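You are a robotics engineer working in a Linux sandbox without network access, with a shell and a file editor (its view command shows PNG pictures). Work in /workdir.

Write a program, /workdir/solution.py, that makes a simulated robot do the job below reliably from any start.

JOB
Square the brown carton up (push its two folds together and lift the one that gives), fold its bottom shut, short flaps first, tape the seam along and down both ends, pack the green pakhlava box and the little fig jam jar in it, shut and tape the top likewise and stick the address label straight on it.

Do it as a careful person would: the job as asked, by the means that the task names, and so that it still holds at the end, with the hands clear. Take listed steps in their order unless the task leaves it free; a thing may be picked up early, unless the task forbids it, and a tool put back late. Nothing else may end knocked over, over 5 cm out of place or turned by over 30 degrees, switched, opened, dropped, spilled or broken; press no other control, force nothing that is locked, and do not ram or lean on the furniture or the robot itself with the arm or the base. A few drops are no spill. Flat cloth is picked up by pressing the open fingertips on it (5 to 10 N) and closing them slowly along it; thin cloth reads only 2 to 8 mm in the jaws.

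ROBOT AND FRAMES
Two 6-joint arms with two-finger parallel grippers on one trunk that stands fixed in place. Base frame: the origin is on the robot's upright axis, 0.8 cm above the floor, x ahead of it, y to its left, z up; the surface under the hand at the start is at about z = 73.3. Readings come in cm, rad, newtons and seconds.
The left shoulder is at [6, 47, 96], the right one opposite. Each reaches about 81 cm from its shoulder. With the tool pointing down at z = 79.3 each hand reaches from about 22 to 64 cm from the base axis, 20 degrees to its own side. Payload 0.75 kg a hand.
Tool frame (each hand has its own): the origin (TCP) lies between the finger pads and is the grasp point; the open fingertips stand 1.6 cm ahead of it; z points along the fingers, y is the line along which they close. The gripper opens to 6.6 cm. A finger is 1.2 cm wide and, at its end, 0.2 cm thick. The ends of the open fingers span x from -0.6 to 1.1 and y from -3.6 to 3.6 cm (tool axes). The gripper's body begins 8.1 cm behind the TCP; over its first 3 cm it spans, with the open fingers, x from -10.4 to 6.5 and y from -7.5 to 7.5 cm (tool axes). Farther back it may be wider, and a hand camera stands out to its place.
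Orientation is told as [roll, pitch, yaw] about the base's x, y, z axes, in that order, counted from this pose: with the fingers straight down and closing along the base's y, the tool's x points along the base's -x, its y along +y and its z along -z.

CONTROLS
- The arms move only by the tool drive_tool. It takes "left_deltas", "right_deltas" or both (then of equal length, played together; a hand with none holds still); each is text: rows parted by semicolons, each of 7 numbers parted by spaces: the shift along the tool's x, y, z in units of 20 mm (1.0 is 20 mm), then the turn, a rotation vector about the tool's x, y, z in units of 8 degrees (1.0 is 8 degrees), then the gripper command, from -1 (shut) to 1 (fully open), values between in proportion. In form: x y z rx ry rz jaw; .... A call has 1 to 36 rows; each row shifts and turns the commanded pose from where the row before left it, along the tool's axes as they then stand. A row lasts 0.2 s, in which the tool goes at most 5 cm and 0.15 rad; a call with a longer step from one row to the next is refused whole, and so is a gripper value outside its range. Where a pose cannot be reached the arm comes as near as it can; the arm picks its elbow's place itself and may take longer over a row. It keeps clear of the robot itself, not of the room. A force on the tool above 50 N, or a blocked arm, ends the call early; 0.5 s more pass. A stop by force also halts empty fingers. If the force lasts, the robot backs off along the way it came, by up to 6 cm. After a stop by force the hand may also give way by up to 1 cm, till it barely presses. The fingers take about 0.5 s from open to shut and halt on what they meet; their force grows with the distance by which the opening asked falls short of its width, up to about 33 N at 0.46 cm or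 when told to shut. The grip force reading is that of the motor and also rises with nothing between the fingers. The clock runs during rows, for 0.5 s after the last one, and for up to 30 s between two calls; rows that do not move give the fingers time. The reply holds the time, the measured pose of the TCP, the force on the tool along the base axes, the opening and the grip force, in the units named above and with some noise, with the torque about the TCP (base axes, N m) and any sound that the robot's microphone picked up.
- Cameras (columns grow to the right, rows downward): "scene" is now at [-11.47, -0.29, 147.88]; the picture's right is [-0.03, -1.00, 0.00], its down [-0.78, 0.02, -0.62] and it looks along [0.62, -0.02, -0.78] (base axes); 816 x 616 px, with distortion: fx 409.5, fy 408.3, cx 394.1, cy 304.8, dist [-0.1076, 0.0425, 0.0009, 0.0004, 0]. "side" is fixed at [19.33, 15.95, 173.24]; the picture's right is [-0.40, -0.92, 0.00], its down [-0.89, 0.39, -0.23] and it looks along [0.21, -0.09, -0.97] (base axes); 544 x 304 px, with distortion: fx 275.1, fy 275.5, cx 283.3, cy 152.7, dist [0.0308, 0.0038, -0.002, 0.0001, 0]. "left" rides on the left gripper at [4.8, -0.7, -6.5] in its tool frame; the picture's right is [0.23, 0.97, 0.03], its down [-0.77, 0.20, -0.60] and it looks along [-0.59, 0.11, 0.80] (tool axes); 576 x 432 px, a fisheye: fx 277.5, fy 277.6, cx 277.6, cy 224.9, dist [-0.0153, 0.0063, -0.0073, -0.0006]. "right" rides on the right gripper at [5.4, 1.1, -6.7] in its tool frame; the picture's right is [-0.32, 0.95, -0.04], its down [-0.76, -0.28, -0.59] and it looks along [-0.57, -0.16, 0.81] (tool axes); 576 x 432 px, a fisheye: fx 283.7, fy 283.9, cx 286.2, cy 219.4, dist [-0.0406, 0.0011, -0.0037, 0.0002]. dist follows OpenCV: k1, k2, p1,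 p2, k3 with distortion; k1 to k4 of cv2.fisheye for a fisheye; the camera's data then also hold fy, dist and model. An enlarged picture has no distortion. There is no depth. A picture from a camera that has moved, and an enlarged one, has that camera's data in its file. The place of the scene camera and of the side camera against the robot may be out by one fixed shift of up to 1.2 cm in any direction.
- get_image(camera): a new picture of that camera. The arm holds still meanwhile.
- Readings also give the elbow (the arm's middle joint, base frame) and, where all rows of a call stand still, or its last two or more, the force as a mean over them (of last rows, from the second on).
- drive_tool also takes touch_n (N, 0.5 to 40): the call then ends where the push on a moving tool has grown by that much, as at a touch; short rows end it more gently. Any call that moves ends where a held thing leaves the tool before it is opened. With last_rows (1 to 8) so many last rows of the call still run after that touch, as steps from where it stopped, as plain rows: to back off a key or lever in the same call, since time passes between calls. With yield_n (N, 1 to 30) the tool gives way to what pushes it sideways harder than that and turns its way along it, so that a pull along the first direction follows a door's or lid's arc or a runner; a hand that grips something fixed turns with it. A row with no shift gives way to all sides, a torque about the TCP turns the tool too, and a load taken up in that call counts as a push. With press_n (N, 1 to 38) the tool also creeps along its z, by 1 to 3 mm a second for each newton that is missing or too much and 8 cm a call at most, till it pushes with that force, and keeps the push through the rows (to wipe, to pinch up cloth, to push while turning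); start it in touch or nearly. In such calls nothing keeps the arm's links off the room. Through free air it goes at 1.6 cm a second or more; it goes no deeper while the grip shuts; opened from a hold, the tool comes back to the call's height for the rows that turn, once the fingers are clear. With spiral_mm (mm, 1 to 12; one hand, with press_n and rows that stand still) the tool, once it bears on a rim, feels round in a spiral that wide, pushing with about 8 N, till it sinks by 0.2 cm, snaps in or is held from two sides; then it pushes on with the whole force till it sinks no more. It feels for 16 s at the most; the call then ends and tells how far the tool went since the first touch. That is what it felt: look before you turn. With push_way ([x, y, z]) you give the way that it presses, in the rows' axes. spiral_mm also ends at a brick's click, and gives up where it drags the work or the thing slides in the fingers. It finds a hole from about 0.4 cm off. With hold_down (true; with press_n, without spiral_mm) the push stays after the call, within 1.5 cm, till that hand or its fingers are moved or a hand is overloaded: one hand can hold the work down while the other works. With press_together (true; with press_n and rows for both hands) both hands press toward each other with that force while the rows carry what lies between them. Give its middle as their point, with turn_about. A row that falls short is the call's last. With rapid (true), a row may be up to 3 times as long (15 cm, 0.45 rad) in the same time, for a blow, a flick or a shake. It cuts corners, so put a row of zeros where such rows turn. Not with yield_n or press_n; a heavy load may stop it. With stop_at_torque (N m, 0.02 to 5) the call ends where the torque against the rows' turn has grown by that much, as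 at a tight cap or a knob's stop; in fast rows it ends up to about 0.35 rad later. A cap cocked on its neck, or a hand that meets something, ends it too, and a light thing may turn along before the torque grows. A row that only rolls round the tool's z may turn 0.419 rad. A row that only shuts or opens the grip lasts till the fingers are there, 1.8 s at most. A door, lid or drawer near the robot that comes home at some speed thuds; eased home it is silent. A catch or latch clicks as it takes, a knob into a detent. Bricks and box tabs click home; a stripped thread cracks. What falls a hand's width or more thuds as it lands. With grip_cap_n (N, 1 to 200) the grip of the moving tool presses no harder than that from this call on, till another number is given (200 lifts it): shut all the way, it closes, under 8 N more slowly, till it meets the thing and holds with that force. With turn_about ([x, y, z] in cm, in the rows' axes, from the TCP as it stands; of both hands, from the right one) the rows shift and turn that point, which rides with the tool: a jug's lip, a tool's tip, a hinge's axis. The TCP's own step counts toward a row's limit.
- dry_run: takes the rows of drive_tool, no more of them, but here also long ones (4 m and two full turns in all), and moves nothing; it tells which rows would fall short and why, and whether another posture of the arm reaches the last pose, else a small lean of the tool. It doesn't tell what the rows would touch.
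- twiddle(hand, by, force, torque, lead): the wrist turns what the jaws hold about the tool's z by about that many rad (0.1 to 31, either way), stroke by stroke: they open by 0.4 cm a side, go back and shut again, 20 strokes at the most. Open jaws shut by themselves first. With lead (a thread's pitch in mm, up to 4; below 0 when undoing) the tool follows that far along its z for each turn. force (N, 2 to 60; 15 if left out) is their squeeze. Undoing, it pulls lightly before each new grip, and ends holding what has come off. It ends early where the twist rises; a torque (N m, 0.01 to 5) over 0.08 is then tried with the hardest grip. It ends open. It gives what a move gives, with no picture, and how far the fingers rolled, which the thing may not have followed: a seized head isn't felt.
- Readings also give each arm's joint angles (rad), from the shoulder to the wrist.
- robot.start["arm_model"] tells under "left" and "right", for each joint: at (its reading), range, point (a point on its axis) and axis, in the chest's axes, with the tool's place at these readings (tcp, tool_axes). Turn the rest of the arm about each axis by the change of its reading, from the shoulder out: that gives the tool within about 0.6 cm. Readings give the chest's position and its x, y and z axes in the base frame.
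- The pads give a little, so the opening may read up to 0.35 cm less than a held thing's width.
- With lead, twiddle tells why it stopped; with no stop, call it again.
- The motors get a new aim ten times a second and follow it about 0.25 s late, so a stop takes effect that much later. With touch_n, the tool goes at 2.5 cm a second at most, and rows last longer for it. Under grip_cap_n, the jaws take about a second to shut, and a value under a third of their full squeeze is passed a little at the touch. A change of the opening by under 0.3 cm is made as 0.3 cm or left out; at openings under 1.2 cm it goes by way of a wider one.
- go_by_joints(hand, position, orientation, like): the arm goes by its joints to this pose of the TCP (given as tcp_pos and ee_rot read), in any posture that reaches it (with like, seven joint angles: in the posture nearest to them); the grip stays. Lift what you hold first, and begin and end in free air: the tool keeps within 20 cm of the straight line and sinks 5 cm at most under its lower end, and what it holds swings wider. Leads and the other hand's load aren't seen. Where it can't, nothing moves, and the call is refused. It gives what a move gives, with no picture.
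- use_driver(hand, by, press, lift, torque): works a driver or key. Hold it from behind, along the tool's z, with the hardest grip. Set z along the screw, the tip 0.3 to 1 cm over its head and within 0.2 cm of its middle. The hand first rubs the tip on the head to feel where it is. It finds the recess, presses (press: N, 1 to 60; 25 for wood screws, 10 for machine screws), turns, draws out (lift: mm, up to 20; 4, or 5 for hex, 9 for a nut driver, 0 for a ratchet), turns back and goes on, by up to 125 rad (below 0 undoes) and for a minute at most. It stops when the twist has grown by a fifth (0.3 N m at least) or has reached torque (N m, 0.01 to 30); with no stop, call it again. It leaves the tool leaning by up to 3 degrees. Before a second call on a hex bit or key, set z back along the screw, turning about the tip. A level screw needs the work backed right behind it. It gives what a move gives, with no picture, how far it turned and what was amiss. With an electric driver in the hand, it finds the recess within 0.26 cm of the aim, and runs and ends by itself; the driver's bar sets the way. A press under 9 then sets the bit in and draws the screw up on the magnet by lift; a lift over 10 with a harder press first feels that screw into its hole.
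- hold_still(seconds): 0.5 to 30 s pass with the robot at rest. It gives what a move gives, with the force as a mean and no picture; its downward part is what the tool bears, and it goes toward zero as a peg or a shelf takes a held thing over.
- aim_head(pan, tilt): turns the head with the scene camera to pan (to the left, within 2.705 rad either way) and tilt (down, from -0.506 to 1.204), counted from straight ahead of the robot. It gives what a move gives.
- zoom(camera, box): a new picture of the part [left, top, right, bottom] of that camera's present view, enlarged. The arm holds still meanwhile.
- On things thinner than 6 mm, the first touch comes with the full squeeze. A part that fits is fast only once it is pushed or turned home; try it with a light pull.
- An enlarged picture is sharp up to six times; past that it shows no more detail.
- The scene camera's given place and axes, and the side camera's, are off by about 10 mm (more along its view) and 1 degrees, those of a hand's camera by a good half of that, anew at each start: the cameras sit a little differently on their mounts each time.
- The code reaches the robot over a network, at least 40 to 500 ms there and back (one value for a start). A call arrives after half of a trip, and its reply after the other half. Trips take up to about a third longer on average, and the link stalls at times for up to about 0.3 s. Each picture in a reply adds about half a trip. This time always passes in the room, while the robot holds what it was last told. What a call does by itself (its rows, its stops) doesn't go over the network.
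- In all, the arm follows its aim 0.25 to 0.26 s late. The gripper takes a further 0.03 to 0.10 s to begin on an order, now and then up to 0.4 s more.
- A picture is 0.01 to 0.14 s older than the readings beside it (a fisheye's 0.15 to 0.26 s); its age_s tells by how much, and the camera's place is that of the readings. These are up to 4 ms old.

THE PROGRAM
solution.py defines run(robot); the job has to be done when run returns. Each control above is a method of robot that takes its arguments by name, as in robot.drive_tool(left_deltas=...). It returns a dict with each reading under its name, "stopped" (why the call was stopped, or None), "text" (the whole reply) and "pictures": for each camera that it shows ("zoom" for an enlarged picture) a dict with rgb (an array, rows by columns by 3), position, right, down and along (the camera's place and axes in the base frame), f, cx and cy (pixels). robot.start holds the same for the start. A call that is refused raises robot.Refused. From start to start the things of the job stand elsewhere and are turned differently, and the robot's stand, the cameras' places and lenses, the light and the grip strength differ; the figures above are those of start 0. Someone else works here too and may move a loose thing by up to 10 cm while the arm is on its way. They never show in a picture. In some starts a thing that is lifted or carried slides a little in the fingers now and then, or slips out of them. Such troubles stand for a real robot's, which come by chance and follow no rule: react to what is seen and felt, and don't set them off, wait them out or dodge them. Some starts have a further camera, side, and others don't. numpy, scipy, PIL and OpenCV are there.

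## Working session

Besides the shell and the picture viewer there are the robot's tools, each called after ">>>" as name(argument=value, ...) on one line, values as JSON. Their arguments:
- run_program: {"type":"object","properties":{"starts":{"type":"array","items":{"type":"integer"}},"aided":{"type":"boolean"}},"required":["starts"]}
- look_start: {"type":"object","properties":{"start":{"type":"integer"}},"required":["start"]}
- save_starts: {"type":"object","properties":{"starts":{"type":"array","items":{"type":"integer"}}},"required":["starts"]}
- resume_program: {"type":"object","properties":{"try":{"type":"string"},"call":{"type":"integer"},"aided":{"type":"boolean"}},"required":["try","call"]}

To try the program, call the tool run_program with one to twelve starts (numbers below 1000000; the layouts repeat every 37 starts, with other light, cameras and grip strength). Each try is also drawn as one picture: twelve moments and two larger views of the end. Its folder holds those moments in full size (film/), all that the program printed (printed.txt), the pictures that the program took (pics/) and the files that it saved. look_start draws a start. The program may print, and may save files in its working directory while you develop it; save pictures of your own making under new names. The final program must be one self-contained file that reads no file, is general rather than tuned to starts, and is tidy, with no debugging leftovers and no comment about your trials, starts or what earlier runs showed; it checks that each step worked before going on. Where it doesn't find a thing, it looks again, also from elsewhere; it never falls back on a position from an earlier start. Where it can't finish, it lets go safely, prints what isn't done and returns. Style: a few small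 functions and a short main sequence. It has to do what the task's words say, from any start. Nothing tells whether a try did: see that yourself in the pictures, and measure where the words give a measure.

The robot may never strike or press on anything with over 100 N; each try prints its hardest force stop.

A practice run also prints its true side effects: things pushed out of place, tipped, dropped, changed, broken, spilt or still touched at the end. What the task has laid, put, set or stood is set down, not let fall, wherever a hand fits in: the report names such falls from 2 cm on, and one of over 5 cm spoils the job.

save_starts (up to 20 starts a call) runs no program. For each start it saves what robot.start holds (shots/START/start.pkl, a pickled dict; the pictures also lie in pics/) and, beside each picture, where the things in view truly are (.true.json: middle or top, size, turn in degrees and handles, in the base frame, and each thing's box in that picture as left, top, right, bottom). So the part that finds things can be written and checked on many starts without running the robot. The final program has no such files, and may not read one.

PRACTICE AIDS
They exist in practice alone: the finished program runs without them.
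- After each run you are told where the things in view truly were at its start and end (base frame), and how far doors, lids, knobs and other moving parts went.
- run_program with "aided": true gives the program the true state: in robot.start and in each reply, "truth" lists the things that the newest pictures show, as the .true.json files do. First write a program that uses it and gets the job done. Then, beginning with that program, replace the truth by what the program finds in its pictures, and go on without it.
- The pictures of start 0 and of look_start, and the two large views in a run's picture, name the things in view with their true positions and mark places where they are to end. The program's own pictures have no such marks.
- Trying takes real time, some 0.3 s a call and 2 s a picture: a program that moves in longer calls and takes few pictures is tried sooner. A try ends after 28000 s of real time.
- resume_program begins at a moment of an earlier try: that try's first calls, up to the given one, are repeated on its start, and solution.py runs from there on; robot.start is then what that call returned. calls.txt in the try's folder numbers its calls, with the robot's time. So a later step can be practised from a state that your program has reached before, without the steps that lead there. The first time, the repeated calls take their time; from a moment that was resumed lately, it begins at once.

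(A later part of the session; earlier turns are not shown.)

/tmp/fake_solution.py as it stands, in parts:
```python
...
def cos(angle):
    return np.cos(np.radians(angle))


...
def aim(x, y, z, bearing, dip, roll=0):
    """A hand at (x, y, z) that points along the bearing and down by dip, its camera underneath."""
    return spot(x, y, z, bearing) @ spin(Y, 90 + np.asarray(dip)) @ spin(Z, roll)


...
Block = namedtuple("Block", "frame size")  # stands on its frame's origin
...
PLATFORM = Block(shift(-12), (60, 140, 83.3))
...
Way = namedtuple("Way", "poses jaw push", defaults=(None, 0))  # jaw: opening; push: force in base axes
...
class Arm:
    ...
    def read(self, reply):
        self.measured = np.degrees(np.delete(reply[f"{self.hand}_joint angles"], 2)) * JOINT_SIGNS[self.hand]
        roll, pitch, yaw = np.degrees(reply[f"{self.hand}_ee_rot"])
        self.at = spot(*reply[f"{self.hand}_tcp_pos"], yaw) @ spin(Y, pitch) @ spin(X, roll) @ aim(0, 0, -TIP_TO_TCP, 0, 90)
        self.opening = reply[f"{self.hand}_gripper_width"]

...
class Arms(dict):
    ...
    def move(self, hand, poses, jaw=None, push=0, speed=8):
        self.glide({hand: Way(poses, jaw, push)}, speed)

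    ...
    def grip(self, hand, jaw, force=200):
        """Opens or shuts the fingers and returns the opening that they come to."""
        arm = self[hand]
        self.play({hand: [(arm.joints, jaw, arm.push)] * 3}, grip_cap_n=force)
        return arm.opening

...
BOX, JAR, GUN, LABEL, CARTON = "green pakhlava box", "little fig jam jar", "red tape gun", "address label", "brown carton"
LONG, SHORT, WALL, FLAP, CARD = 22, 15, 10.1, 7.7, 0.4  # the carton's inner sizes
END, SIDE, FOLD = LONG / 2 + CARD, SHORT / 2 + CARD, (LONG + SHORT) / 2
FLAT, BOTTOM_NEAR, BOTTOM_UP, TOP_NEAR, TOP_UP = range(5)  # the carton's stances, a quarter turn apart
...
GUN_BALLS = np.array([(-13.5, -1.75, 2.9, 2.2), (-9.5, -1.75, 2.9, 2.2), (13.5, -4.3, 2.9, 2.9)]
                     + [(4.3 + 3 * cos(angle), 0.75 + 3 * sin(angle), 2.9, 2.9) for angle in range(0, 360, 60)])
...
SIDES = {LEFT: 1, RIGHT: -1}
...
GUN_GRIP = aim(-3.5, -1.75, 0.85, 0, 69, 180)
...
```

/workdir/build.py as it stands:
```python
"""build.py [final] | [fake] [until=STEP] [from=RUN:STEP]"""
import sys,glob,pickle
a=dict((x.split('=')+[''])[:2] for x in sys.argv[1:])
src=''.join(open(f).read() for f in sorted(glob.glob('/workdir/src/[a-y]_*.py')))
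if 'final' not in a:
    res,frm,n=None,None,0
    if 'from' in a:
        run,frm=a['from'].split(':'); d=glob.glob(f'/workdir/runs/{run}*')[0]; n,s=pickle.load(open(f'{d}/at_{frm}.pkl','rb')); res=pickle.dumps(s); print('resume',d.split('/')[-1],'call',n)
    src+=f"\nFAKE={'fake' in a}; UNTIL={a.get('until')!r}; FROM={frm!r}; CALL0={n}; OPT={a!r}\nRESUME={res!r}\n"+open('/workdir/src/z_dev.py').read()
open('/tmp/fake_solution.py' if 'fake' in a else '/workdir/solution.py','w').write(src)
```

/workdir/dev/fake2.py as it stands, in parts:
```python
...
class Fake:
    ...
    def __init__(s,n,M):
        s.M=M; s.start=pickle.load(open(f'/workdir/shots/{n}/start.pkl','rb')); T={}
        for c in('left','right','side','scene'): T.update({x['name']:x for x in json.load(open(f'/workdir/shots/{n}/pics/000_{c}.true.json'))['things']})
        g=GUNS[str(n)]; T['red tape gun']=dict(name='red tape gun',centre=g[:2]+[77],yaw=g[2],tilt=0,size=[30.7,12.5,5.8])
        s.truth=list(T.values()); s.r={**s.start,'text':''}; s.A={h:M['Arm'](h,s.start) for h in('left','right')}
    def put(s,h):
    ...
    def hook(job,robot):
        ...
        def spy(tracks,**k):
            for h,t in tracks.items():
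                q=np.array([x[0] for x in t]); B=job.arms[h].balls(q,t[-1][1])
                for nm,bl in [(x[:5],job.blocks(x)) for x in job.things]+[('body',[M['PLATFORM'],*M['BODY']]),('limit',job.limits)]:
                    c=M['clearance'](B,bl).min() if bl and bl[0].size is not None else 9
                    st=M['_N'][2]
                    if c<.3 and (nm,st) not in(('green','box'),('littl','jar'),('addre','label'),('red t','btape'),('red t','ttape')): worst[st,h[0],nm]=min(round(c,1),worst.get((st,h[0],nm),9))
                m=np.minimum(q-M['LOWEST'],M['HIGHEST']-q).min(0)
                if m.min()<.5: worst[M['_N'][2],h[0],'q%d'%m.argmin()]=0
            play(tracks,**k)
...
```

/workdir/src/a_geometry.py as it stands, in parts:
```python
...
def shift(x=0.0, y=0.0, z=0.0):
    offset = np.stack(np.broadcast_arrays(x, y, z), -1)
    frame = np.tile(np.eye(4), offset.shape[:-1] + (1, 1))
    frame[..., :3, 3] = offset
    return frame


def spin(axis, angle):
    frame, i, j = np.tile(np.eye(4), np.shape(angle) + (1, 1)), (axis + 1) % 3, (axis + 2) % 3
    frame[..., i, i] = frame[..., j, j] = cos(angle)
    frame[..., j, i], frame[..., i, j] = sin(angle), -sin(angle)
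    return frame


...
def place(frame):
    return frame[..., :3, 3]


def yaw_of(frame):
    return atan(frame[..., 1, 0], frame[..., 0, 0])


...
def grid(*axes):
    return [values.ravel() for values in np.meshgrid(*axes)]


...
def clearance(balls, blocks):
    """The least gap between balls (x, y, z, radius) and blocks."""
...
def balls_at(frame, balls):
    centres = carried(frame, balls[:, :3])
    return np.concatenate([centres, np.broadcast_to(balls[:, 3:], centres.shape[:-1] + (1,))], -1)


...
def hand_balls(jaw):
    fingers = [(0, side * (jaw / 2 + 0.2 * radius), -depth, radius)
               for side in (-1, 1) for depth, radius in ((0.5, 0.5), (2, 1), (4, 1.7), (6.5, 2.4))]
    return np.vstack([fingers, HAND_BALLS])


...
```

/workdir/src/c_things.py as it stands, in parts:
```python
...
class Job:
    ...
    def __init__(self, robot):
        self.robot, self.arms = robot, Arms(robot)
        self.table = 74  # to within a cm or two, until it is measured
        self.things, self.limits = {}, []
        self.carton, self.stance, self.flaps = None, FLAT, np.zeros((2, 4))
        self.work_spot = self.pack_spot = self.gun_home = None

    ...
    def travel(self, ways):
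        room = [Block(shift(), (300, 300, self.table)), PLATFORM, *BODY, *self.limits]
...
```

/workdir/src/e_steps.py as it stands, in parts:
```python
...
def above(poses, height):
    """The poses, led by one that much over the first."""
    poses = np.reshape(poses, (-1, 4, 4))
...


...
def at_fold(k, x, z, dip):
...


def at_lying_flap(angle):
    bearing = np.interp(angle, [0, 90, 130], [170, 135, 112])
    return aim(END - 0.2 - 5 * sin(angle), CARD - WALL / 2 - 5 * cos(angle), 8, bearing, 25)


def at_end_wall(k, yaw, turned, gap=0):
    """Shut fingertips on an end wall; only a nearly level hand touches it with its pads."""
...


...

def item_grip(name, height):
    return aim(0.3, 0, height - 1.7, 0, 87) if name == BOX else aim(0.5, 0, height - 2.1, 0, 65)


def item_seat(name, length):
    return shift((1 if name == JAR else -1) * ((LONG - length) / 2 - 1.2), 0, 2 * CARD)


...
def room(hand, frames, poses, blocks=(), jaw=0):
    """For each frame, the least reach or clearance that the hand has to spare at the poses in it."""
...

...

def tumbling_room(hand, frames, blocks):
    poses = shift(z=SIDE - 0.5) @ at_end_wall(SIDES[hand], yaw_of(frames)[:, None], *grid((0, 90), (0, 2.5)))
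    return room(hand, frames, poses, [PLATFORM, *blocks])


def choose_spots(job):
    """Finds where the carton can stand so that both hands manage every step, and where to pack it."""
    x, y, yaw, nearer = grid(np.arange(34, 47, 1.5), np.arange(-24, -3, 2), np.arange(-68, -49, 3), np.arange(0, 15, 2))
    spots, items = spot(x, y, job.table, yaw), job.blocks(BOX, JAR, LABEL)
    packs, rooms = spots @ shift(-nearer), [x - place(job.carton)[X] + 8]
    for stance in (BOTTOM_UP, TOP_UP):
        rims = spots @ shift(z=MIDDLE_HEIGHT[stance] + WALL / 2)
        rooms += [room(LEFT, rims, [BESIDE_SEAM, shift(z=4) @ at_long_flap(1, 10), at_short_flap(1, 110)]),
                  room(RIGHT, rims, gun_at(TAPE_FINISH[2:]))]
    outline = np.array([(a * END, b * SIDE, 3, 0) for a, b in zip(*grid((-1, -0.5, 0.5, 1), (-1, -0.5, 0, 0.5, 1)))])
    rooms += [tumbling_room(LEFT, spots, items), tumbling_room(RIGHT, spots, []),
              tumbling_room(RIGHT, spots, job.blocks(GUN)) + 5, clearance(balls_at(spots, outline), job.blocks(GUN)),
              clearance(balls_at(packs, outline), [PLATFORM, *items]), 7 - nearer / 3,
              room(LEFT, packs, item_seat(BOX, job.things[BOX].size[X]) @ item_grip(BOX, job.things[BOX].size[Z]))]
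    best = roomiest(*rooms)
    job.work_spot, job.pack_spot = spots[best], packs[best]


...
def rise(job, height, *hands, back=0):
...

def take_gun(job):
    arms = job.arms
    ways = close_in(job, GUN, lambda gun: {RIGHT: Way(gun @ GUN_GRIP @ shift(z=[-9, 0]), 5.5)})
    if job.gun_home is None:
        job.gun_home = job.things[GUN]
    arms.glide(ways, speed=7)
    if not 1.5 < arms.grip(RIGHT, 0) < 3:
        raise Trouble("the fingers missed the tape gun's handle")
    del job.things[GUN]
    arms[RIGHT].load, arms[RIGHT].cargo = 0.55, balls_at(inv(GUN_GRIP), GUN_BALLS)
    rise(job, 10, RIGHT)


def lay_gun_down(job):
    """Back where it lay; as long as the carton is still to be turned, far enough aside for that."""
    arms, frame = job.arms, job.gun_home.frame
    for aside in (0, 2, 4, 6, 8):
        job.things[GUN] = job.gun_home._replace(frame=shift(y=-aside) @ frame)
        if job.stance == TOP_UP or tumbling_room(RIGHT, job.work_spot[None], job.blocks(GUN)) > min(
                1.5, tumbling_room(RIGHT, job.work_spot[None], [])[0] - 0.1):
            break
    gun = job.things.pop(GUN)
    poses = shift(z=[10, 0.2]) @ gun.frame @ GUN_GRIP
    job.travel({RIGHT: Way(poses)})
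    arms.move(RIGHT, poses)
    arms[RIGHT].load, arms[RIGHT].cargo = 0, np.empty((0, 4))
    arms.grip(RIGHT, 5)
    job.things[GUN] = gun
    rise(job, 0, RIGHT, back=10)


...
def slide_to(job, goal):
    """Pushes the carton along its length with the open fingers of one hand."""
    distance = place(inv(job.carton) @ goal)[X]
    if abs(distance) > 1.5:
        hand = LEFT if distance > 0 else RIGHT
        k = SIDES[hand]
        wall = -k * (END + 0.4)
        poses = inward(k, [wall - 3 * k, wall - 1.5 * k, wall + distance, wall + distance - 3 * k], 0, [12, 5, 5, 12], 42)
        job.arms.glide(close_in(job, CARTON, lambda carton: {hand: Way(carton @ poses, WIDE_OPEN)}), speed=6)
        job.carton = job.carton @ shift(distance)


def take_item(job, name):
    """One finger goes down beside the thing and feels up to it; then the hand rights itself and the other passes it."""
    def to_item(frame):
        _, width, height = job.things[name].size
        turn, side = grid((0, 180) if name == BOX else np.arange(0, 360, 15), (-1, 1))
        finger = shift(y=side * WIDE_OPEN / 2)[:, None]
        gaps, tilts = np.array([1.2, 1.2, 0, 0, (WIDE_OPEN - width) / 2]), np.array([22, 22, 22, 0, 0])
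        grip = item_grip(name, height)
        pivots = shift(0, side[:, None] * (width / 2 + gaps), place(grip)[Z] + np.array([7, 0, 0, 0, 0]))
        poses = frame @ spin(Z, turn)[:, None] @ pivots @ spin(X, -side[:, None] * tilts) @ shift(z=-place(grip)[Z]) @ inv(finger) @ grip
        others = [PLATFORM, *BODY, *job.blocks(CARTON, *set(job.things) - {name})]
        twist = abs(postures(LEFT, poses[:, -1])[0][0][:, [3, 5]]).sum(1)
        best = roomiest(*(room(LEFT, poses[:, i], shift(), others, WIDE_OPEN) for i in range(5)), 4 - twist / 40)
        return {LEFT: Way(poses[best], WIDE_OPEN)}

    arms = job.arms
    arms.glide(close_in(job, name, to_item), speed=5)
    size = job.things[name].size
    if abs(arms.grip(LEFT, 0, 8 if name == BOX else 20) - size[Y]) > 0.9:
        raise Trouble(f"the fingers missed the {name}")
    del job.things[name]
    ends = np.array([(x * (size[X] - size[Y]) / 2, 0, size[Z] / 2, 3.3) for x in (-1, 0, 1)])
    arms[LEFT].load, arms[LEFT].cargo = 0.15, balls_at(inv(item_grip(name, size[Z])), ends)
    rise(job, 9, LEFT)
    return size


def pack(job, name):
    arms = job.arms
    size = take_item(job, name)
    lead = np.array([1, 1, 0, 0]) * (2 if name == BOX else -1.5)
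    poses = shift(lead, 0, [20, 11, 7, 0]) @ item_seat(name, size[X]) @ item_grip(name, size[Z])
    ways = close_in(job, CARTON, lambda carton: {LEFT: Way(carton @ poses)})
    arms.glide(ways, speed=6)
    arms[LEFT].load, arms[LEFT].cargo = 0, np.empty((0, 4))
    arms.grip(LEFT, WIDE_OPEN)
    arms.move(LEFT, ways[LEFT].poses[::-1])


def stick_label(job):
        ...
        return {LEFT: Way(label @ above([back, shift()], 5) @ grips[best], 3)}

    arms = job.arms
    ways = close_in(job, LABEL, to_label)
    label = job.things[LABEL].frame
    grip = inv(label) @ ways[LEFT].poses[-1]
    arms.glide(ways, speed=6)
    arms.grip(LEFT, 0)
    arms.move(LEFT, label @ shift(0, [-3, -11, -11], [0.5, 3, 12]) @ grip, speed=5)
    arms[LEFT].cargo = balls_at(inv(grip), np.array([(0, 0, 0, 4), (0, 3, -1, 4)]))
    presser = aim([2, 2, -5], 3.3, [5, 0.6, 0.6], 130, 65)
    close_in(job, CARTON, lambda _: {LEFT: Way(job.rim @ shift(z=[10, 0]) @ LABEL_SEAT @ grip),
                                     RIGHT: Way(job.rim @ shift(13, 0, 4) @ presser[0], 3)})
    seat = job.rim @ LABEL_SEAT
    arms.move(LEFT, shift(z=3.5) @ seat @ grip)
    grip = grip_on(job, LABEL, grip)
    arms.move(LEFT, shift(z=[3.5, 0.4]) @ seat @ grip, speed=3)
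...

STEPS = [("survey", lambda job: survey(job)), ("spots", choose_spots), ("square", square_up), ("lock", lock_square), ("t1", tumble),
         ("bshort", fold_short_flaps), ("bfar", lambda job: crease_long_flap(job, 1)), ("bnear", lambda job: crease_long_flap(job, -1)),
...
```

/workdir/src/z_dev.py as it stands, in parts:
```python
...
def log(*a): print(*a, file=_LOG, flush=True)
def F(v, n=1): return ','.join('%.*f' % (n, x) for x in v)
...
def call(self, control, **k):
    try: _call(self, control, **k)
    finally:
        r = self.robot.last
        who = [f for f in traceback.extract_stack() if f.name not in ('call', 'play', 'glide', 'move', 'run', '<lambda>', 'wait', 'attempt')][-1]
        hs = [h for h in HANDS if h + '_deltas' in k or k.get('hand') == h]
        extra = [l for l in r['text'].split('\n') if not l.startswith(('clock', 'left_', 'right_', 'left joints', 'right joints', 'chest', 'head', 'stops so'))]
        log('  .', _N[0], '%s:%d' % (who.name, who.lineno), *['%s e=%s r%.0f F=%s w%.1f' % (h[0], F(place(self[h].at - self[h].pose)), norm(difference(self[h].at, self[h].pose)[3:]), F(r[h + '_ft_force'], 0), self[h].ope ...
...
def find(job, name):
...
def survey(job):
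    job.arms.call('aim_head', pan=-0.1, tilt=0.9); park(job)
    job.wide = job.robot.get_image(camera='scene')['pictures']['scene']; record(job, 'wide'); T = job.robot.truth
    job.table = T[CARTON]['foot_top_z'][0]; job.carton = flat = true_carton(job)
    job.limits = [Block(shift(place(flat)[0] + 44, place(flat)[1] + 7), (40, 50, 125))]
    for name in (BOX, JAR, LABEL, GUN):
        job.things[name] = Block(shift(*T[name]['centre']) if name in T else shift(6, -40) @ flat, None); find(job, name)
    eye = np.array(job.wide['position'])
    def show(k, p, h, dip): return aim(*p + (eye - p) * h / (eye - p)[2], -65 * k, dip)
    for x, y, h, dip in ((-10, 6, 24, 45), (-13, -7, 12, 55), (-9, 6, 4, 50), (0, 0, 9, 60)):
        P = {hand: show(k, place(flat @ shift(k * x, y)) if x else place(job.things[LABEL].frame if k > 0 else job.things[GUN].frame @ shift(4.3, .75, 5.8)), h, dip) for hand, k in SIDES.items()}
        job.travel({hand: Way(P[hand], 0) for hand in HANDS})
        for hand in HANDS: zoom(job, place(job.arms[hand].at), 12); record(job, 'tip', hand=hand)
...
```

```bash
cd /workdir && python3 - <<'E'
import json
G=json.load(open('dev/guns.json'))
for k in G: G[k][2]+=9
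G['18'][2]=10
G.update({'0':[48.4,-41.6,11],'3':[52.4,-50.6,37],'15':[53,-43.8,47],'16':[39.6,-53.7,61]})
json.dump(G,open('dev/guns.json','w'))
E
sed -i "s/s.r={\*\*s.start,'text':''}/s.r={**s.start,'text':'rip snap'}/" dev/fake2.py
cat >> src/z_dev.py <<'E'
_roomiest = roomiest
def roomiest(*rooms):
    i = _roomiest(*rooms); log('  rooms', traceback.extract_stack()[-2].name, i, F(np.array(rooms)[:, i])); return i
E
python3 dev/fake2.py 0 3; grep -E 'rooms|STEP' /tmp/fake/0/log.txt
```

```text
0 cpu 9 work 34.0,-18.0,73.2/-68 pack 30.3,-8.7,73.2/-68 | DONE 273 t=572 square.r.red t=-1.2 btape.r.q5=0 box.l.q2=0 jar.l.q2=0 jar.l.q1=0 back.l.body=-0.5 ttape.r.q5=0 label.l.q3=0
3 cpu 9 work 34.0,-18.0,74.2/-68 pack 30.3,-8.7,74.2/-68 | DONE 271 t=571 bfar.l.q5=0 box.l.q2=0 jar.l.q2=0 jar.l.q1=0 back.l.body=-0.4
STEP survey 0 t=0
STEP spots 19 t=12
  rooms choose_spots 1517 -3.3,1.7,-15.5,2.5,-15.4,2.2,4.6,4.1,10.0,0.7,3.7,2.8
STEP square 19 t=12
  rooms to_folds 2 2.2,2.5
  rooms to_folds 6 -1.2,2.4
  rooms square_up 4 0.8,1.2,9.1,6.0
STEP lock 26 t=25
STEP t1 36 t=50
STEP bshort 45 t=66
STEP bfar 62 t=95
STEP bnear 73 t=124
STEP blong 82 t=143
STEP btape 97 t=169
STEP t2 121 t=238
STEP t3 131 t=260
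STEP slide 140 t=275
STEP spread 144 t=284
STEP park 154 t=300
STEP box 155 t=305
  rooms to_item 2 9.0,5.8,4.6,2.7,3.1,3.2
STEP jar 167 t=329
  rooms to_item 5 7.7,5.9,6.8,6.2,6.6,2.9
STEP back 179 t=353
STEP tshort 183 t=364
STEP tfar 197 t=388
STEP tnear 208 t=415
STEP tlong 217 t=434
STEP ttape 232 t=460
STEP label 256 t=532
  rooms to_label 6 8.0,4.6,3.0
STEP end 272 t=569
```

```bash
cd /workdir && sed -i 's/room(RIGHT, rims, gun_at(TAPE_FINISH\[2:\]))/room(RIGHT, rims, gun_at(TAPE_FINISH[2:]) @ GUN_GRIP)/' src/e_steps.py && cat > fk.sh <<'E'
#!/bin/bash
cd /workdir; python3 build.py fake; export OMP_NUM_THREADS=1 OPENBLAS_NUM_THREADS=1
printf '%s\n' ${@:-$(seq 0 19)} | xargs -P2 -n1 python3 dev/fake2.py | sort -n | sed -E 's/,7[345]\.[0-9]\//\//g; s/cpu [0-9]+ //'
E
chmod +x fk.sh; sed -i "/^os.system('python3 \/workdir\/build.py fake')/d" dev/fake2.py; ./fk.sh; grep -h 'rooms choose' /tmp/fake/{0,1,6,13,16}/log.txt
```

```text
0 work 40.0,-12.0/-59 pack 34.8,-3.4/-59 | DONE 273 t=576 square.r.red t=-1.2 bshort.r.q4=0 btape.r.q5=0 btape.r.q3=0 box.l.q2=0 back.l.body=-0.2 ttape.r.q5=0
1 work 40.0,-18.0/-59 pack 33.8,-7.7/-59 | DONE 267 t=552 t1.l.littl=-0.2 t1.r.q4=0 box.l.q2=0 jar.l.q2=0 jar.l.q1=0 back.l.body=0.1
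2 work 40.0,-10.0/-56 pack 35.5,-3.4/-56 | DONE 269 t=547 square.r.red t=0 btape.r.q5=0 box.l.q2=0 ttape.r.q5=0
3 work 40.0,-12.0/-56 pack 35.5,-5.4/-56 | DONE 272 t=570 box.l.q2=0 jar.l.q2=0 jar.l.q1=0
4 work 41.5,-12.0/-59 pack 36.3,-3.4/-59 | DONE 274 t=576 box.l.littl=-0.1 box.l.q2=0 jar.l.addre=0.1
5 work 40.0,-12.0/-56 pack 35.5,-5.4/-56 | DONE 271 t=569 box.l.q2=0 jar.l.q3=0 jar.l.q2=0 jar.l.q1=0
6 work 43.0,-12.0/-59 pack 37.8,-3.4/-59 | DONE 273 t=579 box.l.q2=0 jar.l.q2=0 jar.l.q1=0
7 work 38.5,-12.0/-59 pack 34.4,-5.1/-59 | DONE 270 t=564 square.l.littl=0.3 btape.r.q3=0 box.l.q2=0 jar.l.q2=0 back.l.body=-0.5
8 work 38.5,-10.0/-56 pack 35.1,-5.0/-56 | DONE 269 t=561 square.r.red t=-0.6 box.l.q2=0 jar.l.q2=0
9 work 38.5,-12.0/-59 pack 34.4,-5.1/-59 | DONE 266 t=551 lock.r.body=-0 btape.r.q3=0 box.l.q2=0 jar.l.q3=0 jar.l.q2=0 back.l.body=-0.3 label.l.body=-0.5
10 work 40.0,-12.0/-56 pack 35.5,-5.4/-56 | DONE 272 t=572 box.l.littl=-0.3 box.l.q2=0 jar.l.q2=0 jar.l.q1=0
11 work 40.0,-12.0/-59 pack 35.9,-5.1/-59 | DONE 266 t=538 square.r.red t=-1.6 square.l.q1=0 bshort.r.q4=0 btape.r.q3=0 box.l.littl=-0.2 box.l.q2=0 jar.l.q2=0 jar.l.q1=0 label.l.q3=0
12 work 40.0,-12.0/-56 pack 35.5,-5.4/-56 | DONE 268 t=546 btape.r.q5=0 box.l.q2=0 jar.l.q2=0 jar.l.q1=0 ttape.r.q5=0
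13 work 43.0,-12.0/-56 pack 37.4,-3.7/-56 | DONE 269 t=544 survey.l.q1=0 square.l.q1=0 t1.r.q4=0 btape.r.q5=0 box.l.q2=0 jar.l.q2=0 ttape.r.q5=0
14 work 38.5,-14.0/-59 pack 34.4,-7.1/-59 | DONE 271 t=565 btape.r.limit=-0.5 box.l.q2=0 jar.l.q2=0 jar.l.q1=0 ttape.r.limit=-0.5
15 work 41.5,-12.0/-59 pack 36.3,-3.4/-59 | DONE 270 t=570 square.r.red t=-2.5 box.l.q2=0
16 work 37.0,-12.0/-53 pack 32.2,-5.6/-53 | FAILED bshort Trouble('the right arm finds no free way') [('fold_short_flaps', 672), ('close_in', 594), ('travel', 442), ('travel', 343), ('route', 252)] survey.r.body=0.1 square.r.red t=-2.9 lock.r.body=-1.6 t1.r.red t=-1.1
17 work 40.0,-12.0/-56 pack 35.5,-5.4/-56 | DONE 267 t=538 box.l.q2=0 jar.l.q2=0 jar.l.q1=0 label.l.body=-1
18 work 40.0,-12.0/-56 pack 35.5,-5.4/-56 | DONE 274 t=575 box.l.q2=0 jar.l.q2=0 jar.l.q1=0 back.l.body=0.3
19 work 38.5,-10.0/-56 pack 35.1,-5.0/-56 | DONE 268 t=545 bshort.r.q4=0 btape.r.q3=0 btape.r.q5=0 box.l.q2=0 jar.l.q2=0 jar.l.q1=0 back.l.body=-0.4 ttape.r.q5=0 label.l.body=-1.3
  rooms choose_spots 3277 2.7,5.2,3.4,6.0,4.1,5.5,3.6,4.5,12.7,4.2,3.7,5.7
  rooms choose_spots 1766 1.1,1.1,9.2,1.9,10.0,1.5,2.3,4.6,9.1,2.4,3.0,2.1
  rooms choose_spots 3389 0.3,2.9,3.3,3.7,4.0,3.2,1.7,6.7,24.5,5.1,3.7,4.3
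  rooms choose_spots 3397 2.6,3.8,4.8,4.8,5.8,3.5,1.5,6.5,22.8,5.1,3.7,4.5
  rooms choose_spots 3180 7.9,7.7,6.4,10.5,7.5,1.0,3.0,7.3,17.3,1.0,4.3,5.6
```

```bash
cd /workdir && python3 - <<'E'
import json,glob
seen=set()
for f in sorted(glob.glob('shots/*/pics/*.true.json')):
    for t in json.load(open(f))['things']:
        if 'leaflet' in t['name'] and (f.split('/')[1]) not in seen: seen.add(f.split('/')[1]); print(f,t)
E
tail -5 /tmp/fake/16/log.txt | cut -c1-200; grep -h -i leaflet runs/0*/printed.txt | head -3
```

```text
shots/14/pics/000_left.true.json {'name': 'carton leaflet', 'centre': [76.3, 0.2, 88.2], 'size': [42.0, 19.3, 26.5], 'yaw': -85.0, 'tilt': 0, 'foot_top_z': [74.9, 101.5], 'box': [37, 229, 260, 403]}
shots/16/pics/000_left.true.json {'name': 'carton leaflet', 'centre': [72.2, -20.8, 88.2], 'size': [42.0, 19.3, 26.5], 'yaw': -96.0, 'tilt': 0, 'foot_top_z': [75.0, 101.5], 'box': [26, 219, 228, 412]}
  . 42 spy:42 l e=0.0,0.0,0.0 r0 F=1,0,-0 w0.0 r e=0.0,0.0,0.0 r0 F=0,1,-1 w2.2
  . 43 spy:42 l e=0.0,0.0,0.0 r0 F=1,0,-0 w0.0 r e=0.0,0.0,0.0 r0 F=0,1,-1 w2.2
  . 44 spy:42 l e=0.0,0.0,0.0 r0 F=1,0,-0 w0.0 r e=0.0,0.0,0.0 r0 F=0,1,-1 w2.2
STEP bshort 45 t=68
FAILED bshort Trouble('the right arm finds no free way') [('fold_short_flaps', 672), ('close_in', 594), ('travel', 442), ('travel', 343), ('route', 252)]
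```

```bash
cd /workdir && cat > ed.py <<'E'
"""helper: from ed import sub; sub(file, old, new)"""
import glob
def sub(old,new,f=None):
    fs=[x for x in (glob.glob('/workdir/src/*.py') if f is None else [f]) if old in open(x).read()]
    assert len(fs)==1 and open(fs[0]).read().count(old)==1,(fs,old[:70])
    s=open(fs[0]).read(); open(fs[0],'w').write(s.replace(old,new))
def fun(name,new):
    """replace a top-level function"""
    import re
    for f in sorted(glob.glob('/workdir/src/[a-y]_*.py')):
        s=open(f).read(); m=re.search(r'^def %s\(.*?(?=^\S|\Z)'%name,s,re.S|re.M)
        if m: open(f,'w').write(s[:m.start()]+(new.strip('\n')+'\n\n\n' if new.strip() else '')+s[m.end():]); return
    raise KeyError(name)
E
python3 - <<'E'
from ed import *
sub("job.limits = [Block(shift(place(flat)[0] + 44, place(flat)[1] + 7), (40, 50, 125))]","job.limits = [Block(shift(*place(flat)) @ shift(23, 12) @ spin(Y, 35) @ shift(15), (30, 56, 34))]")
sub("self.work_spot = self.pack_spot = self.gun_home = None","self.work_spot = self.pack_spot = self.gun_home = None")
sub("""              room(LEFT, packs, item_seat(BOX, job.things[BOX].size[X]) @ item_grip(BOX, job.things[BOX].size[Z]))]""",
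"""              room(LEFT, packs, [item_seat(name, job.things[name].size) @ item_grip(name, job.things[name].size) for name in (BOX, JAR)])]""")
fun('item_grip','''def item_grip(name, size):
    return aim(0.3, 0, size[Z] - 1.7, 0, 87) if name == BOX else aim(0.5, 0, size[Z] - 2.1, 0, 63)''')
fun('item_seat','''def item_seat(name, size):
    return shift((1 if name == JAR else -1) * ((LONG - size[X]) / 2 - 1.2), 0, 2 * CARD)''')
sub("""        _, width, height = job.things[name].size
""","""        width, grip = job.things[name].size[Y], item_grip(name, job.things[name].size)
""")
sub("""        grip = item_grip(name, height)
""","")
sub("inv(item_grip(name, size[Z]))","inv(item_grip(name, size))")
sub("""    lead = np.array([1, 1, 0, 0]) * (2 if name == BOX else -1.5)
    poses = shift(lead, 0, [20, 11, 7, 0]) @ item_seat(name, size[X]) @ item_grip(name, size[Z])
""","""    lead = np.array([1, 1, 0.8, 0, 0]) * (2 if name == BOX else -1.5)
    poses = shift(lead, 0, [21, 14, 8, 4.5, 0]) @ item_seat(name, size) @ spin(Y, [-16, -11, -5, 0, 0]) @ item_grip(name, size)
""")
fun('lay_gun_down','''def lay_gun_down(job, gun):
    arms, poses = job.arms, above(shift(z=0.2) @ gun.frame @ GUN_GRIP, 8)
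    job.travel({RIGHT: Way(poses)})
    arms.move(RIGHT, poses)
    arms[RIGHT].load, arms[RIGHT].cargo = 0, np.empty((0, 4))
    arms.grip(RIGHT, 5)
    job.things[GUN] = gun
    rise(job, 0, RIGHT, back=10)


def make_room(job):
    """Lays the tape gun aside if it is in the right hand's way."""
    def spare(aside):
        blocks = [part._replace(frame=shift(y=-aside) @ part.frame) for part in job.blocks(GUN)]
        return min(room(RIGHT, job.carton[None], at_fold(-1, [FOLD + 1.5, FOLD - 2], 0.3, [90, 66]), blocks, 3) + 1,
                   clearance(balls_at(tumbling(RIGHT, job.work_spot[None])[0], hand_balls(0)), blocks).min())

    if spare(0) < 1.2:
        aside = next((aside for aside in range(2, 9) if spare(aside) > 2), 9)
        gun = take_gun(job)
        lay_gun_down(job, gun._replace(frame=shift(y=-aside) @ gun.frame))''')
fun('tumbling_room','''def tumbling(hand, frames):
    """For each of the carton's frames, the hand's lowest poses in turning it over."""
    return frames[:, None] @ shift(z=SIDE - 0.5) @ at_end_wall(SIDES[hand], yaw_of(frames)[:, None], *grid((0, 90), (0, 2.5)))


def tumbling_room(hand, frames, blocks):
    return room(hand, shift()[None], tumbling(hand, frames), [PLATFORM, *blocks])''')
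sub("""    if job.gun_home is None:
        job.gun_home = job.things[GUN]
""","""    job.gun_home = job.gun_home or job.things[GUN]
""")
sub("""    del job.things[GUN]
    arms[RIGHT].load, arms[RIGHT].cargo = 0.55, balls_at(inv(GUN_GRIP), GUN_BALLS)
    rise(job, 10, RIGHT)
""","""    arms[RIGHT].load, arms[RIGHT].cargo = 0.55, balls_at(inv(GUN_GRIP), GUN_BALLS)
    rise(job, 8, RIGHT)
    return job.things.pop(GUN)
""")
sub("""    take_gun(job)
    find(job, CARTON)""","""    gun = take_gun(job)
    find(job, CARTON)""")
sub("""    lay_gun_down(job)
""","""    lay_gun_down(job, job.gun_home if job.stance == TOP_UP else gun)
""")
sub('("square", square_up)','("room", make_room), ("square", square_up)')
sub("job.blocks(GUN)) + 5,","job.blocks(GUN)) + 3,")
sub("not in ('call', 'play',","not in ('call', 'spy', 'play',")
sub("('red t','btape'),","('red t','btape'),('red t','room'),",'/workdir/dev/fake2.py')
E
./fk.sh
```

```text
0 work 40.0,-10.0/-56 pack 34.4,-1.7/-56 | DONE 283 t=600 room.r.q5=0 jar.l.q3=0 back.l.body=-0.4
1 work 40.0,-18.0/-59 pack 32.8,-6.0/-59 | DONE 277 t=566 t1.l.littl=-0.2 t1.r.q4=0 back.l.body=-0.2
2 work 40.0,-10.0/-56 pack 34.4,-1.7/-56 | DONE 284 t=603 room.r.q5=0 btape.r.q5=0 ttape.r.q5=0
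3 work 40.0,-12.0/-56 pack 34.4,-3.7/-56 | DONE 271 t=570 
4 work 41.5,-12.0/-59 pack 35.3,-1.7/-59 | DONE 273 t=575 box.l.littl=-0.1 jar.l.addre=-0.1 back.l.body=0.3
5 work 40.0,-12.0/-56 pack 34.4,-3.7/-56 | DONE 266 t=557 jar.l.q3=0
6 work 43.0,-12.0/-59 pack 36.8,-1.7/-59 | DONE 273 t=578 
7 work 38.5,-12.0/-59 pack 33.3,-3.4/-59 | DONE 279 t=586 square.l.littl=0.3 btape.r.q3=0 back.l.body=-0.5
8 work 40.0,-8.0/-53 pack 35.2,-1.6/-53 | DONE 279 t=586 
9 work 38.5,-12.0/-59 pack 33.3,-3.4/-59 | DONE 278 t=568 lock.r.body=-0.6 btape.r.q3=0 back.l.body=-0.3 label.l.body=-0.5
10 work 40.0,-12.0/-56 pack 34.4,-3.7/-56 | DONE 271 t=571 box.l.littl=-0.3
11 work 40.0,-12.0/-59 pack 33.8,-1.7/-59 | DONE 276 t=555 square.l.q1=0 bshort.r.q4=0 btape.r.q3=0 box.l.littl=-0.2 back.l.body=-0.5 label.l.q3=0
12 work 40.0,-10.0/-56 pack 35.5,-3.4/-56 | DONE 278 t=565 room.r.q5=0 btape.r.q5=0 jar.l.q3=0 ttape.r.q5=0
13 work 43.0,-12.0/-56 pack 36.3,-2.1/-56 | DONE 268 t=542 survey.l.q1=0 square.l.q1=0 t1.r.q4=0 btape.r.q5=0 ttape.r.q5=0
14 work 40.0,-14.0/-59 pack 33.8,-3.7/-59 | DONE 266 t=562 bnear.l.q5=0
15 work 41.5,-12.0/-59 pack 35.3,-1.7/-59 | DONE 279 t=589 jar.l.q3=0 back.l.body=0.2
16 work 37.0,-12.0/-53 pack 32.2,-5.6/-53 | DONE 279 t=583 survey.r.body=0.1 lock.r.body=-1.3 back.l.body=-1.4
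17 work 38.5,-12.0/-59 pack 33.3,-3.4/-59 | DONE 276 t=558 label.l.body=-1
18 work 40.0,-12.0/-59 pack 34.8,-3.4/-59 | DONE 273 t=574 bshort.r.q4=0
19 work 38.5,-10.0/-56 pack 34.0,-3.4/-56 | DONE 278 t=566 room.r.q5=0 bshort.r.q4=0 btape.r.q5=0 btape.r.q3=0 back.l.body=-0.4 ttape.r.q5=0 label.l.body=-1.3
```

```bash
cd /workdir && python3 - <<'E'
from ed import *
sub("[12, 5, 5, 12], 42)","[14, 7, 7, 14], 46)")
sub("5 * cos(angle), 8, bearing, 25)","5 * cos(angle), 9, bearing, 30)")
sub("shift(0, [-3, -11, -11], [0.5, 3, 12])","shift(0, [-3, -10, -10], [0.7, 4, 12])")
E
./fk.sh 9 16 19; python3 build.py
```

```text
9 work 38.5,-12.0/-59 pack 33.3,-3.4/-59 | DONE 278 t=568 lock.r.body=-0.6 btape.r.q3=0
16 work 37.0,-12.0/-53 pack 32.2,-5.6/-53 | DONE 279 t=582 survey.r.body=0.1 lock.r.body=-1.3
19 work 38.5,-10.0/-56 pack 34.0,-3.4/-56 | DONE 278 t=566 room.r.q5=0 bshort.r.q4=0 btape.r.q5=0 btape.r.q3=0 ttape.r.q5=0 label.l.body=-0.5
```

>>> run_program(starts=[3,0,6], aided=true)

```text
start 3: the program ran to its end; ended at 52 s after 41 calls; force stops 1, the hardest at 55 N; side effects: pc carton right is still touched; pc carton back is still touched; pc carton left is still touched; picture: runs/054_start3/film.png
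truly, at the start (base frame, cm): brown carton middle [39.1, -11.7, 74.3], turned -72.0 degrees; green pakhlava box middle [34.1, 31.5, 75.9], turned -30.0 degrees; brown carton inside top [34.8, -13.1, 82.0], turned -72.0 degrees; little fig jam jar middle [32.5, 20.8, 76.7], turned -97.0 degrees; address label middle [51.8, 21.5, 81.7], turned -56.0 degrees; brown carton left bottom flap middle [29.9, -10.9, 75.0], turned to 0.0 degrees (shut 90.0, open 0.0); brown carton left wall middle [38.0, -8.4, 75.0], turned to 2.0 degrees (shut 90.0, open 0.0); brown carton front bottom flap middle [30.6, -14.4, 74.3], turned to 0.0 degrees (shut 90.0, open 0.0); brown carton left top flap middle [46.1, -5.8, 75.0], turned to 0.0 degrees (shut 90.0, open 0.0); brown carton front top flap middle [47.5, -9.0, 74.3], turned to 0.0 degrees (shut 90.0, open 0.0); brown carton back bottom flap middle [35.2, -28.7, 75.2], turned to 0.0 degrees (shut 90.0, open 0.0); brown carton back wall middle [43.6, -26.0, 75.2], turned to 178.0 degrees (shut 90.0, open 0.0); label feeder middle [54.0, 22.9, 77.9], turned -56.0 degrees; brown carton back top flap middle [52.1, -23.3, 75.2], turned to 0.0 degrees (shut 90.0, open 0.0)
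truly, at the end (base frame, cm): brown carton middle [39.0, -8.5, 78.1], turned -73.0 degrees; green pakhlava box middle [34.1, 31.5, 75.9], turned -30.0 degrees; brown carton inside top [33.9, -7.3, 85.3], turned -73.0 degrees; little fig jam jar middle [32.5, 20.8, 76.7], turned -97.0 degrees; address label middle [51.8, 21.5, 81.7], turned -56.0 degrees; brown carton left wall middle [37.9, -5.1, 77.5], turned to 2.5 degrees (shut 90.0, open 0.0); brown carton right wall middle [44.2, -25.0, 84.6], turned to 2.5 degrees (shut 90.0, open 0.0); brown carton left top flap middle [46.0, -2.6, 77.5], turned to 0.0 degrees (shut 90.0, open 0.0); brown carton left bottom flap middle [29.8, -7.7, 77.5], turned to 0.0 degrees (shut 90.0, open 0.0); brown carton right bottom flap middle [36.0, -27.5, 84.6], turned to -0.0 degrees (shut 90.0, open 0.0); brown carton back wall middle [43.1, -21.6, 84.1], turned to 177.5 degrees (shut 90.0, open 0.0); brown carton right top flap middle [52.3, -22.4, 84.6], turned to -0.0 degrees (shut 90.0, open 0.0); brown carton front top flap middle [47.4, -5.8, 78.1], turned to 0.0 degrees (shut 90.0, open 0.0); brown carton front bottom flap middle [30.5, -11.2, 78.1], turned to 0.0 degrees (shut 90.0, open 0.0); brown carton back bottom flap middle [34.6, -24.3, 84.1], turned to 0.0 degrees (shut 90.0, open 0.0); brown carton back top flap middle [51.6, -18.9, 84.1], turned to 0.0 degrees (shut 90.0, open 0.0)
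truly, parts that move: brown carton left bottom flap turns from 90 (shut) to 0 (open) degrees: 0 at the start, 0 to 0 on the way, 0 at the end; brown carton left wall turns from 90 (shut) to 0 (open) degrees: 2 at the start, 2 to 2.5 on the way, 2.5 at the end; brown carton front bottom flap turns from 90 (shut) to 0 (open) degrees: 0 at the start, 0 to 0 on the way, 0 at the end; brown carton left top flap turns from 90 (shut) to 0 (open) degrees: 0 at the start, 0 to 0 on the way, 0 at the end; brown carton front top flap turns from 90 (shut) to 0 (open) degrees: 0 at the start, 0 to 0 on the way, 0 at the end; brown carton back bottom flap turns from 90 (shut) to 0 (open) degrees: 0 at the start, 0 to 0 on the way, 0 at the end; brown carton back wall turns from 90 (shut) to 0 (open) degrees: 178 at the start, 177.5 to 178 on the way, 177.5 at the end; brown carton back top flap turns from 90 (shut) to 0 (open) degrees: 0 at the start, 0 to 0 on the way, 0 at the end

start 0: the program ran to its end; ended at 71 s after 41 calls; force stops 0; side effects: pc carton left is still touched; pc carton right is still touched; picture: runs/054_start0/film.png
truly, at the start (base frame, cm): brown carton middle [44.0, -7.0, 73.4], turned -80.0 degrees; green pakhlava box middle [37.1, 32.1, 75.0], turned 0.0 degrees; brown carton inside top [39.6, -7.8, 81.1], turned -80.0 degrees; little fig jam jar middle [39.6, 20.7, 75.6], turned -108.0 degrees; address label middle [54.5, 27.6, 80.8], turned -91.0 degrees; label feeder middle [57.1, 27.6, 77.0], turned -91.0 degrees; brown carton left bottom flap middle [35.0, -5.0, 74.1], turned to 0.0 degrees (shut 90.0, open 0.0); brown carton front bottom flap middle [35.2, -8.6, 73.4], turned to 0.0 degrees (shut 90.0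, open 0.0); brown carton left wall middle [43.4, -3.6, 74.1], turned to 2.0 degrees (shut 90.0, open 0.0); brown carton back bottom flap middle [37.8, -23.3, 74.3], turned to 0.0 degrees (shut 90.0, open 0.0); brown carton back wall middle [46.6, -21.8, 74.3], turned to 178.0 degrees (shut 90.0, open 0.0); brown carton left top flap middle [51.8, -2.1, 74.1], turned to 0.0 degrees (shut 90.0, open 0.0); brown carton front top flap middle [52.7, -5.5, 73.4], turned to 0.0 degrees (shut 90.0, open 0.0); brown carton back top flap middle [55.3, -20.3, 74.3], turned to 0.0 degrees (shut 90.0, open 0.0); red tape gun middle [48.4, -41.6, 76.1], turned 11.0 degrees
truly, at the end (base frame, cm): brown carton middle [46.5, -6.9, 78.0], turned -79.0 degrees; green pakhlava box middle [37.1, 32.1, 75.0], turned 0.0 degrees; brown carton inside top [41.5, -4.6, 85.0], turned -79.0 degrees; little fig jam jar middle [39.6, 20.7, 75.6], turned -108.0 degrees; address label middle [54.5, 27.6, 80.8], turned -91.0 degrees; brown carton left wall middle [45.8, -3.5, 77.1], turned to 2.1 degrees (shut 90.0, open 0.0); brown carton right wall middle [49.7, -23.3, 85.9], turned to 2.1 degrees (shut 90.0, open 0.0); brown carton right bottom flap middle [41.3, -24.9, 85.9], turned to -0.0 degrees (shut 90.0, open 0.0); brown carton left top flap middle [54.2, -1.9, 77.1], turned to -0.3 degrees (shut 90.0, open 0.0); brown carton left bottom flap middle [37.5, -5.1, 77.1], turned to 0.0 degrees (shut 90.0, open 0.0); brown carton back wall middle [49.0, -19.9, 85.0], turned to 177.9 degrees (shut 90.0, open 0.0); brown carton right top flap middle [58.0, -21.7, 85.9], turned to 0.0 degrees (shut 90.0, open 0.0); brown carton back bottom flap middle [40.3, -21.6, 85.0], turned to 0.0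 degrees (shut 90.0, open 0.0); brown carton front top flap middle [55.2, -5.2, 78.0], turned to 0.5 degrees (shut 90.0, open 0.0); brown carton front bottom flap middle [37.8, -8.6, 78.0], turned to 0.0 degrees (shut 90.0, open 0.0); brown carton back top flap middle [57.7, -18.2, 85.0], turned to 0.0 degrees (shut 90.0, open 0.0)
truly, parts that move: brown carton left bottom flap turns from 90 (shut) to 0 (open) degrees: 0 at the start, 0 to 0 on the way, 0 at the end; brown carton front bottom flap turns from 90 (shut) to 0 (open) degrees: 0 at the start, 0 to 0 on the way, 0 at the end; brown carton left wall turns from 90 (shut) to 0 (open) degrees: 2 at the start, 2 to 2.1 on the way, 2.1 at the end; brown carton back bottom flap turns from 90 (shut) to 0 (open) degrees: 0 at the start, 0 to 0 on the way, 0 at the end; brown carton back wall turns from 90 (shut) to 0 (open) degrees: 178 at the start, 177.9 to 178 on the way, 177.9 at the end; brown carton left top flap turns from 90 (shut) to 0 (open) degrees: 0 at the start, -0.3 to 0 on the way, -0.3 at the end; brown carton front top flap turns from 90 (shut) to 0 (open) degrees: 0 at the start, 0 to 0.6 on the way, 0.5 at the end; brown carton back top flap turns from 90 (shut) to 0 (open) degrees: 0 at the start, 0 to 0 on the way, 0 at the end

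start 6: the program ran to its end; ended at 90 s after 62 calls; force stops 0; side effects: none; picture: runs/054_start6/film.png
truly, at the start (base frame, cm): brown carton middle [49.3, -5.6, 73.4], turned -79.0 degrees; green pakhlava box middle [35.5, 30.1, 74.9], turned 38.0 degrees; brown carton inside top [44.9, -6.4, 81.1], turned -79.0 degrees; little fig jam jar middle [38.2, 18.6, 75.6], turned -108.0 degrees; address label middle [54.5, 25.2, 80.8], turned -97.0 degrees; brown carton left bottom flap middle [40.3, -3.8, 74.1], turned to 0.0 degrees (shut 90.0, open 0.0); brown carton front bottom flap middle [40.6, -7.3, 73.4], turned to 0.0 degrees (shut 90.0, open 0.0); label feeder middle [57.1, 24.9, 77.0], turned -97.0 degrees; brown carton back bottom flap middle [43.5, -22.0, 74.3], turned to 0.0 degrees (shut 90.0, open 0.0); brown carton left wall middle [48.7, -2.1, 74.1], turned to 2.0 degrees (shut 90.0, open 0.0); brown carton back wall middle [52.2, -20.3, 74.3], turned to 178.0 degrees (shut 90.0, open 0.0); brown carton left top flap middle [57.0, -0.5, 74.1], turned to 0.0 degrees (shut 90.0, open 0.0); brown carton front top flap middle [58.0, -3.9, 73.4], turned to 0.0 degrees (shut 90.0, open 0.0)
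truly, at the end (base frame, cm): brown carton middle [51.4, -9.1, 73.4], turned -81.0 degrees; green pakhlava box middle [35.5, 30.1, 74.9], turned 38.0 degrees; brown carton inside top [47.0, -9.8, 81.1], turned -81.0 degrees; little fig jam jar middle [38.2, 18.6, 75.6], turned -108.0 degrees; address label middle [54.5, 25.2, 80.8], turned -97.0 degrees; brown carton back top flap middle [62.5, -22.5, 74.3], turned to 0.4 degrees (shut 90.0, open 0.0); brown carton left top flap middle [59.2, -4.3, 74.1], turned to -0.0 degrees (shut 90.0, open 0.0); brown carton back wall middle [53.8, -23.9, 74.3], turned to 178.0 degrees (shut 90.0, open 0.0); brown carton front top flap middle [60.1, -7.7, 73.4], turned to 0.4 degrees (shut 90.0, open 0.0); brown carton left wall middle [50.8, -5.6, 74.1], turned to 2.0 degrees (shut 90.0, open 0.0); brown carton back bottom flap middle [45.0, -25.3, 74.3], turned to 0.3 degrees (shut 90.0, open 0.0); brown carton right bottom flap middle [45.9, -28.7, 73.7], turned to 0.1 degrees (shut 90.0, open 0.0); brown carton left bottom flap middle [42.4, -7.0, 74.1], turned to -0.5 degrees (shut 90.0, open 0.0); brown carton front bottom flap middle [42.6, -10.5, 73.5], turned to 0.6 degrees (shut 90.0, open 0.0); red tape gun middle [60.4, -45.7, 76.1], turned 17.0 degrees; carton leaflet middle [86.7, -1.9, 86.5], turned -87.0 degrees
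truly, parts that move: brown carton left bottom flap turns from 90 (shut) to 0 (open) degrees: 0 at the start, -0.5 to 0 on the way, -0.5 at the end; brown carton front bottom flap turns from 90 (shut) to 0 (open) degrees: 0 at the start, 0 to 0.6 on the way, 0.6 at the end; brown carton back bottom flap turns from 90 (shut) to 0 (open) degrees: 0 at the start, 0 to 0.3 on the way, 0.3 at the end; brown carton left wall turns from 90 (shut) to 0 (open) degrees: 2 at the start, 2 to 2.5 on the way, 2 at the end; brown carton back wall turns from 90 (shut) to 0 (open) degrees: 178 at the start, 177.5 to 178 on the way, 178 at the end; brown carton left top flap turns from 90 (shut) to 0 (open) degrees: 0 at the start, 0 to 0 on the way, -0 at the end; brown carton front top flap turns from 90 (shut) to 0 (open) degrees: 0 at the start, 0 to 0.4 on the way, 0.4 at the end; brown carton back top flap turns from 90 (shut) to 0 (open) degrees: 0 at the start, 0 to 0.4 on the way, 0.4 at the end
```

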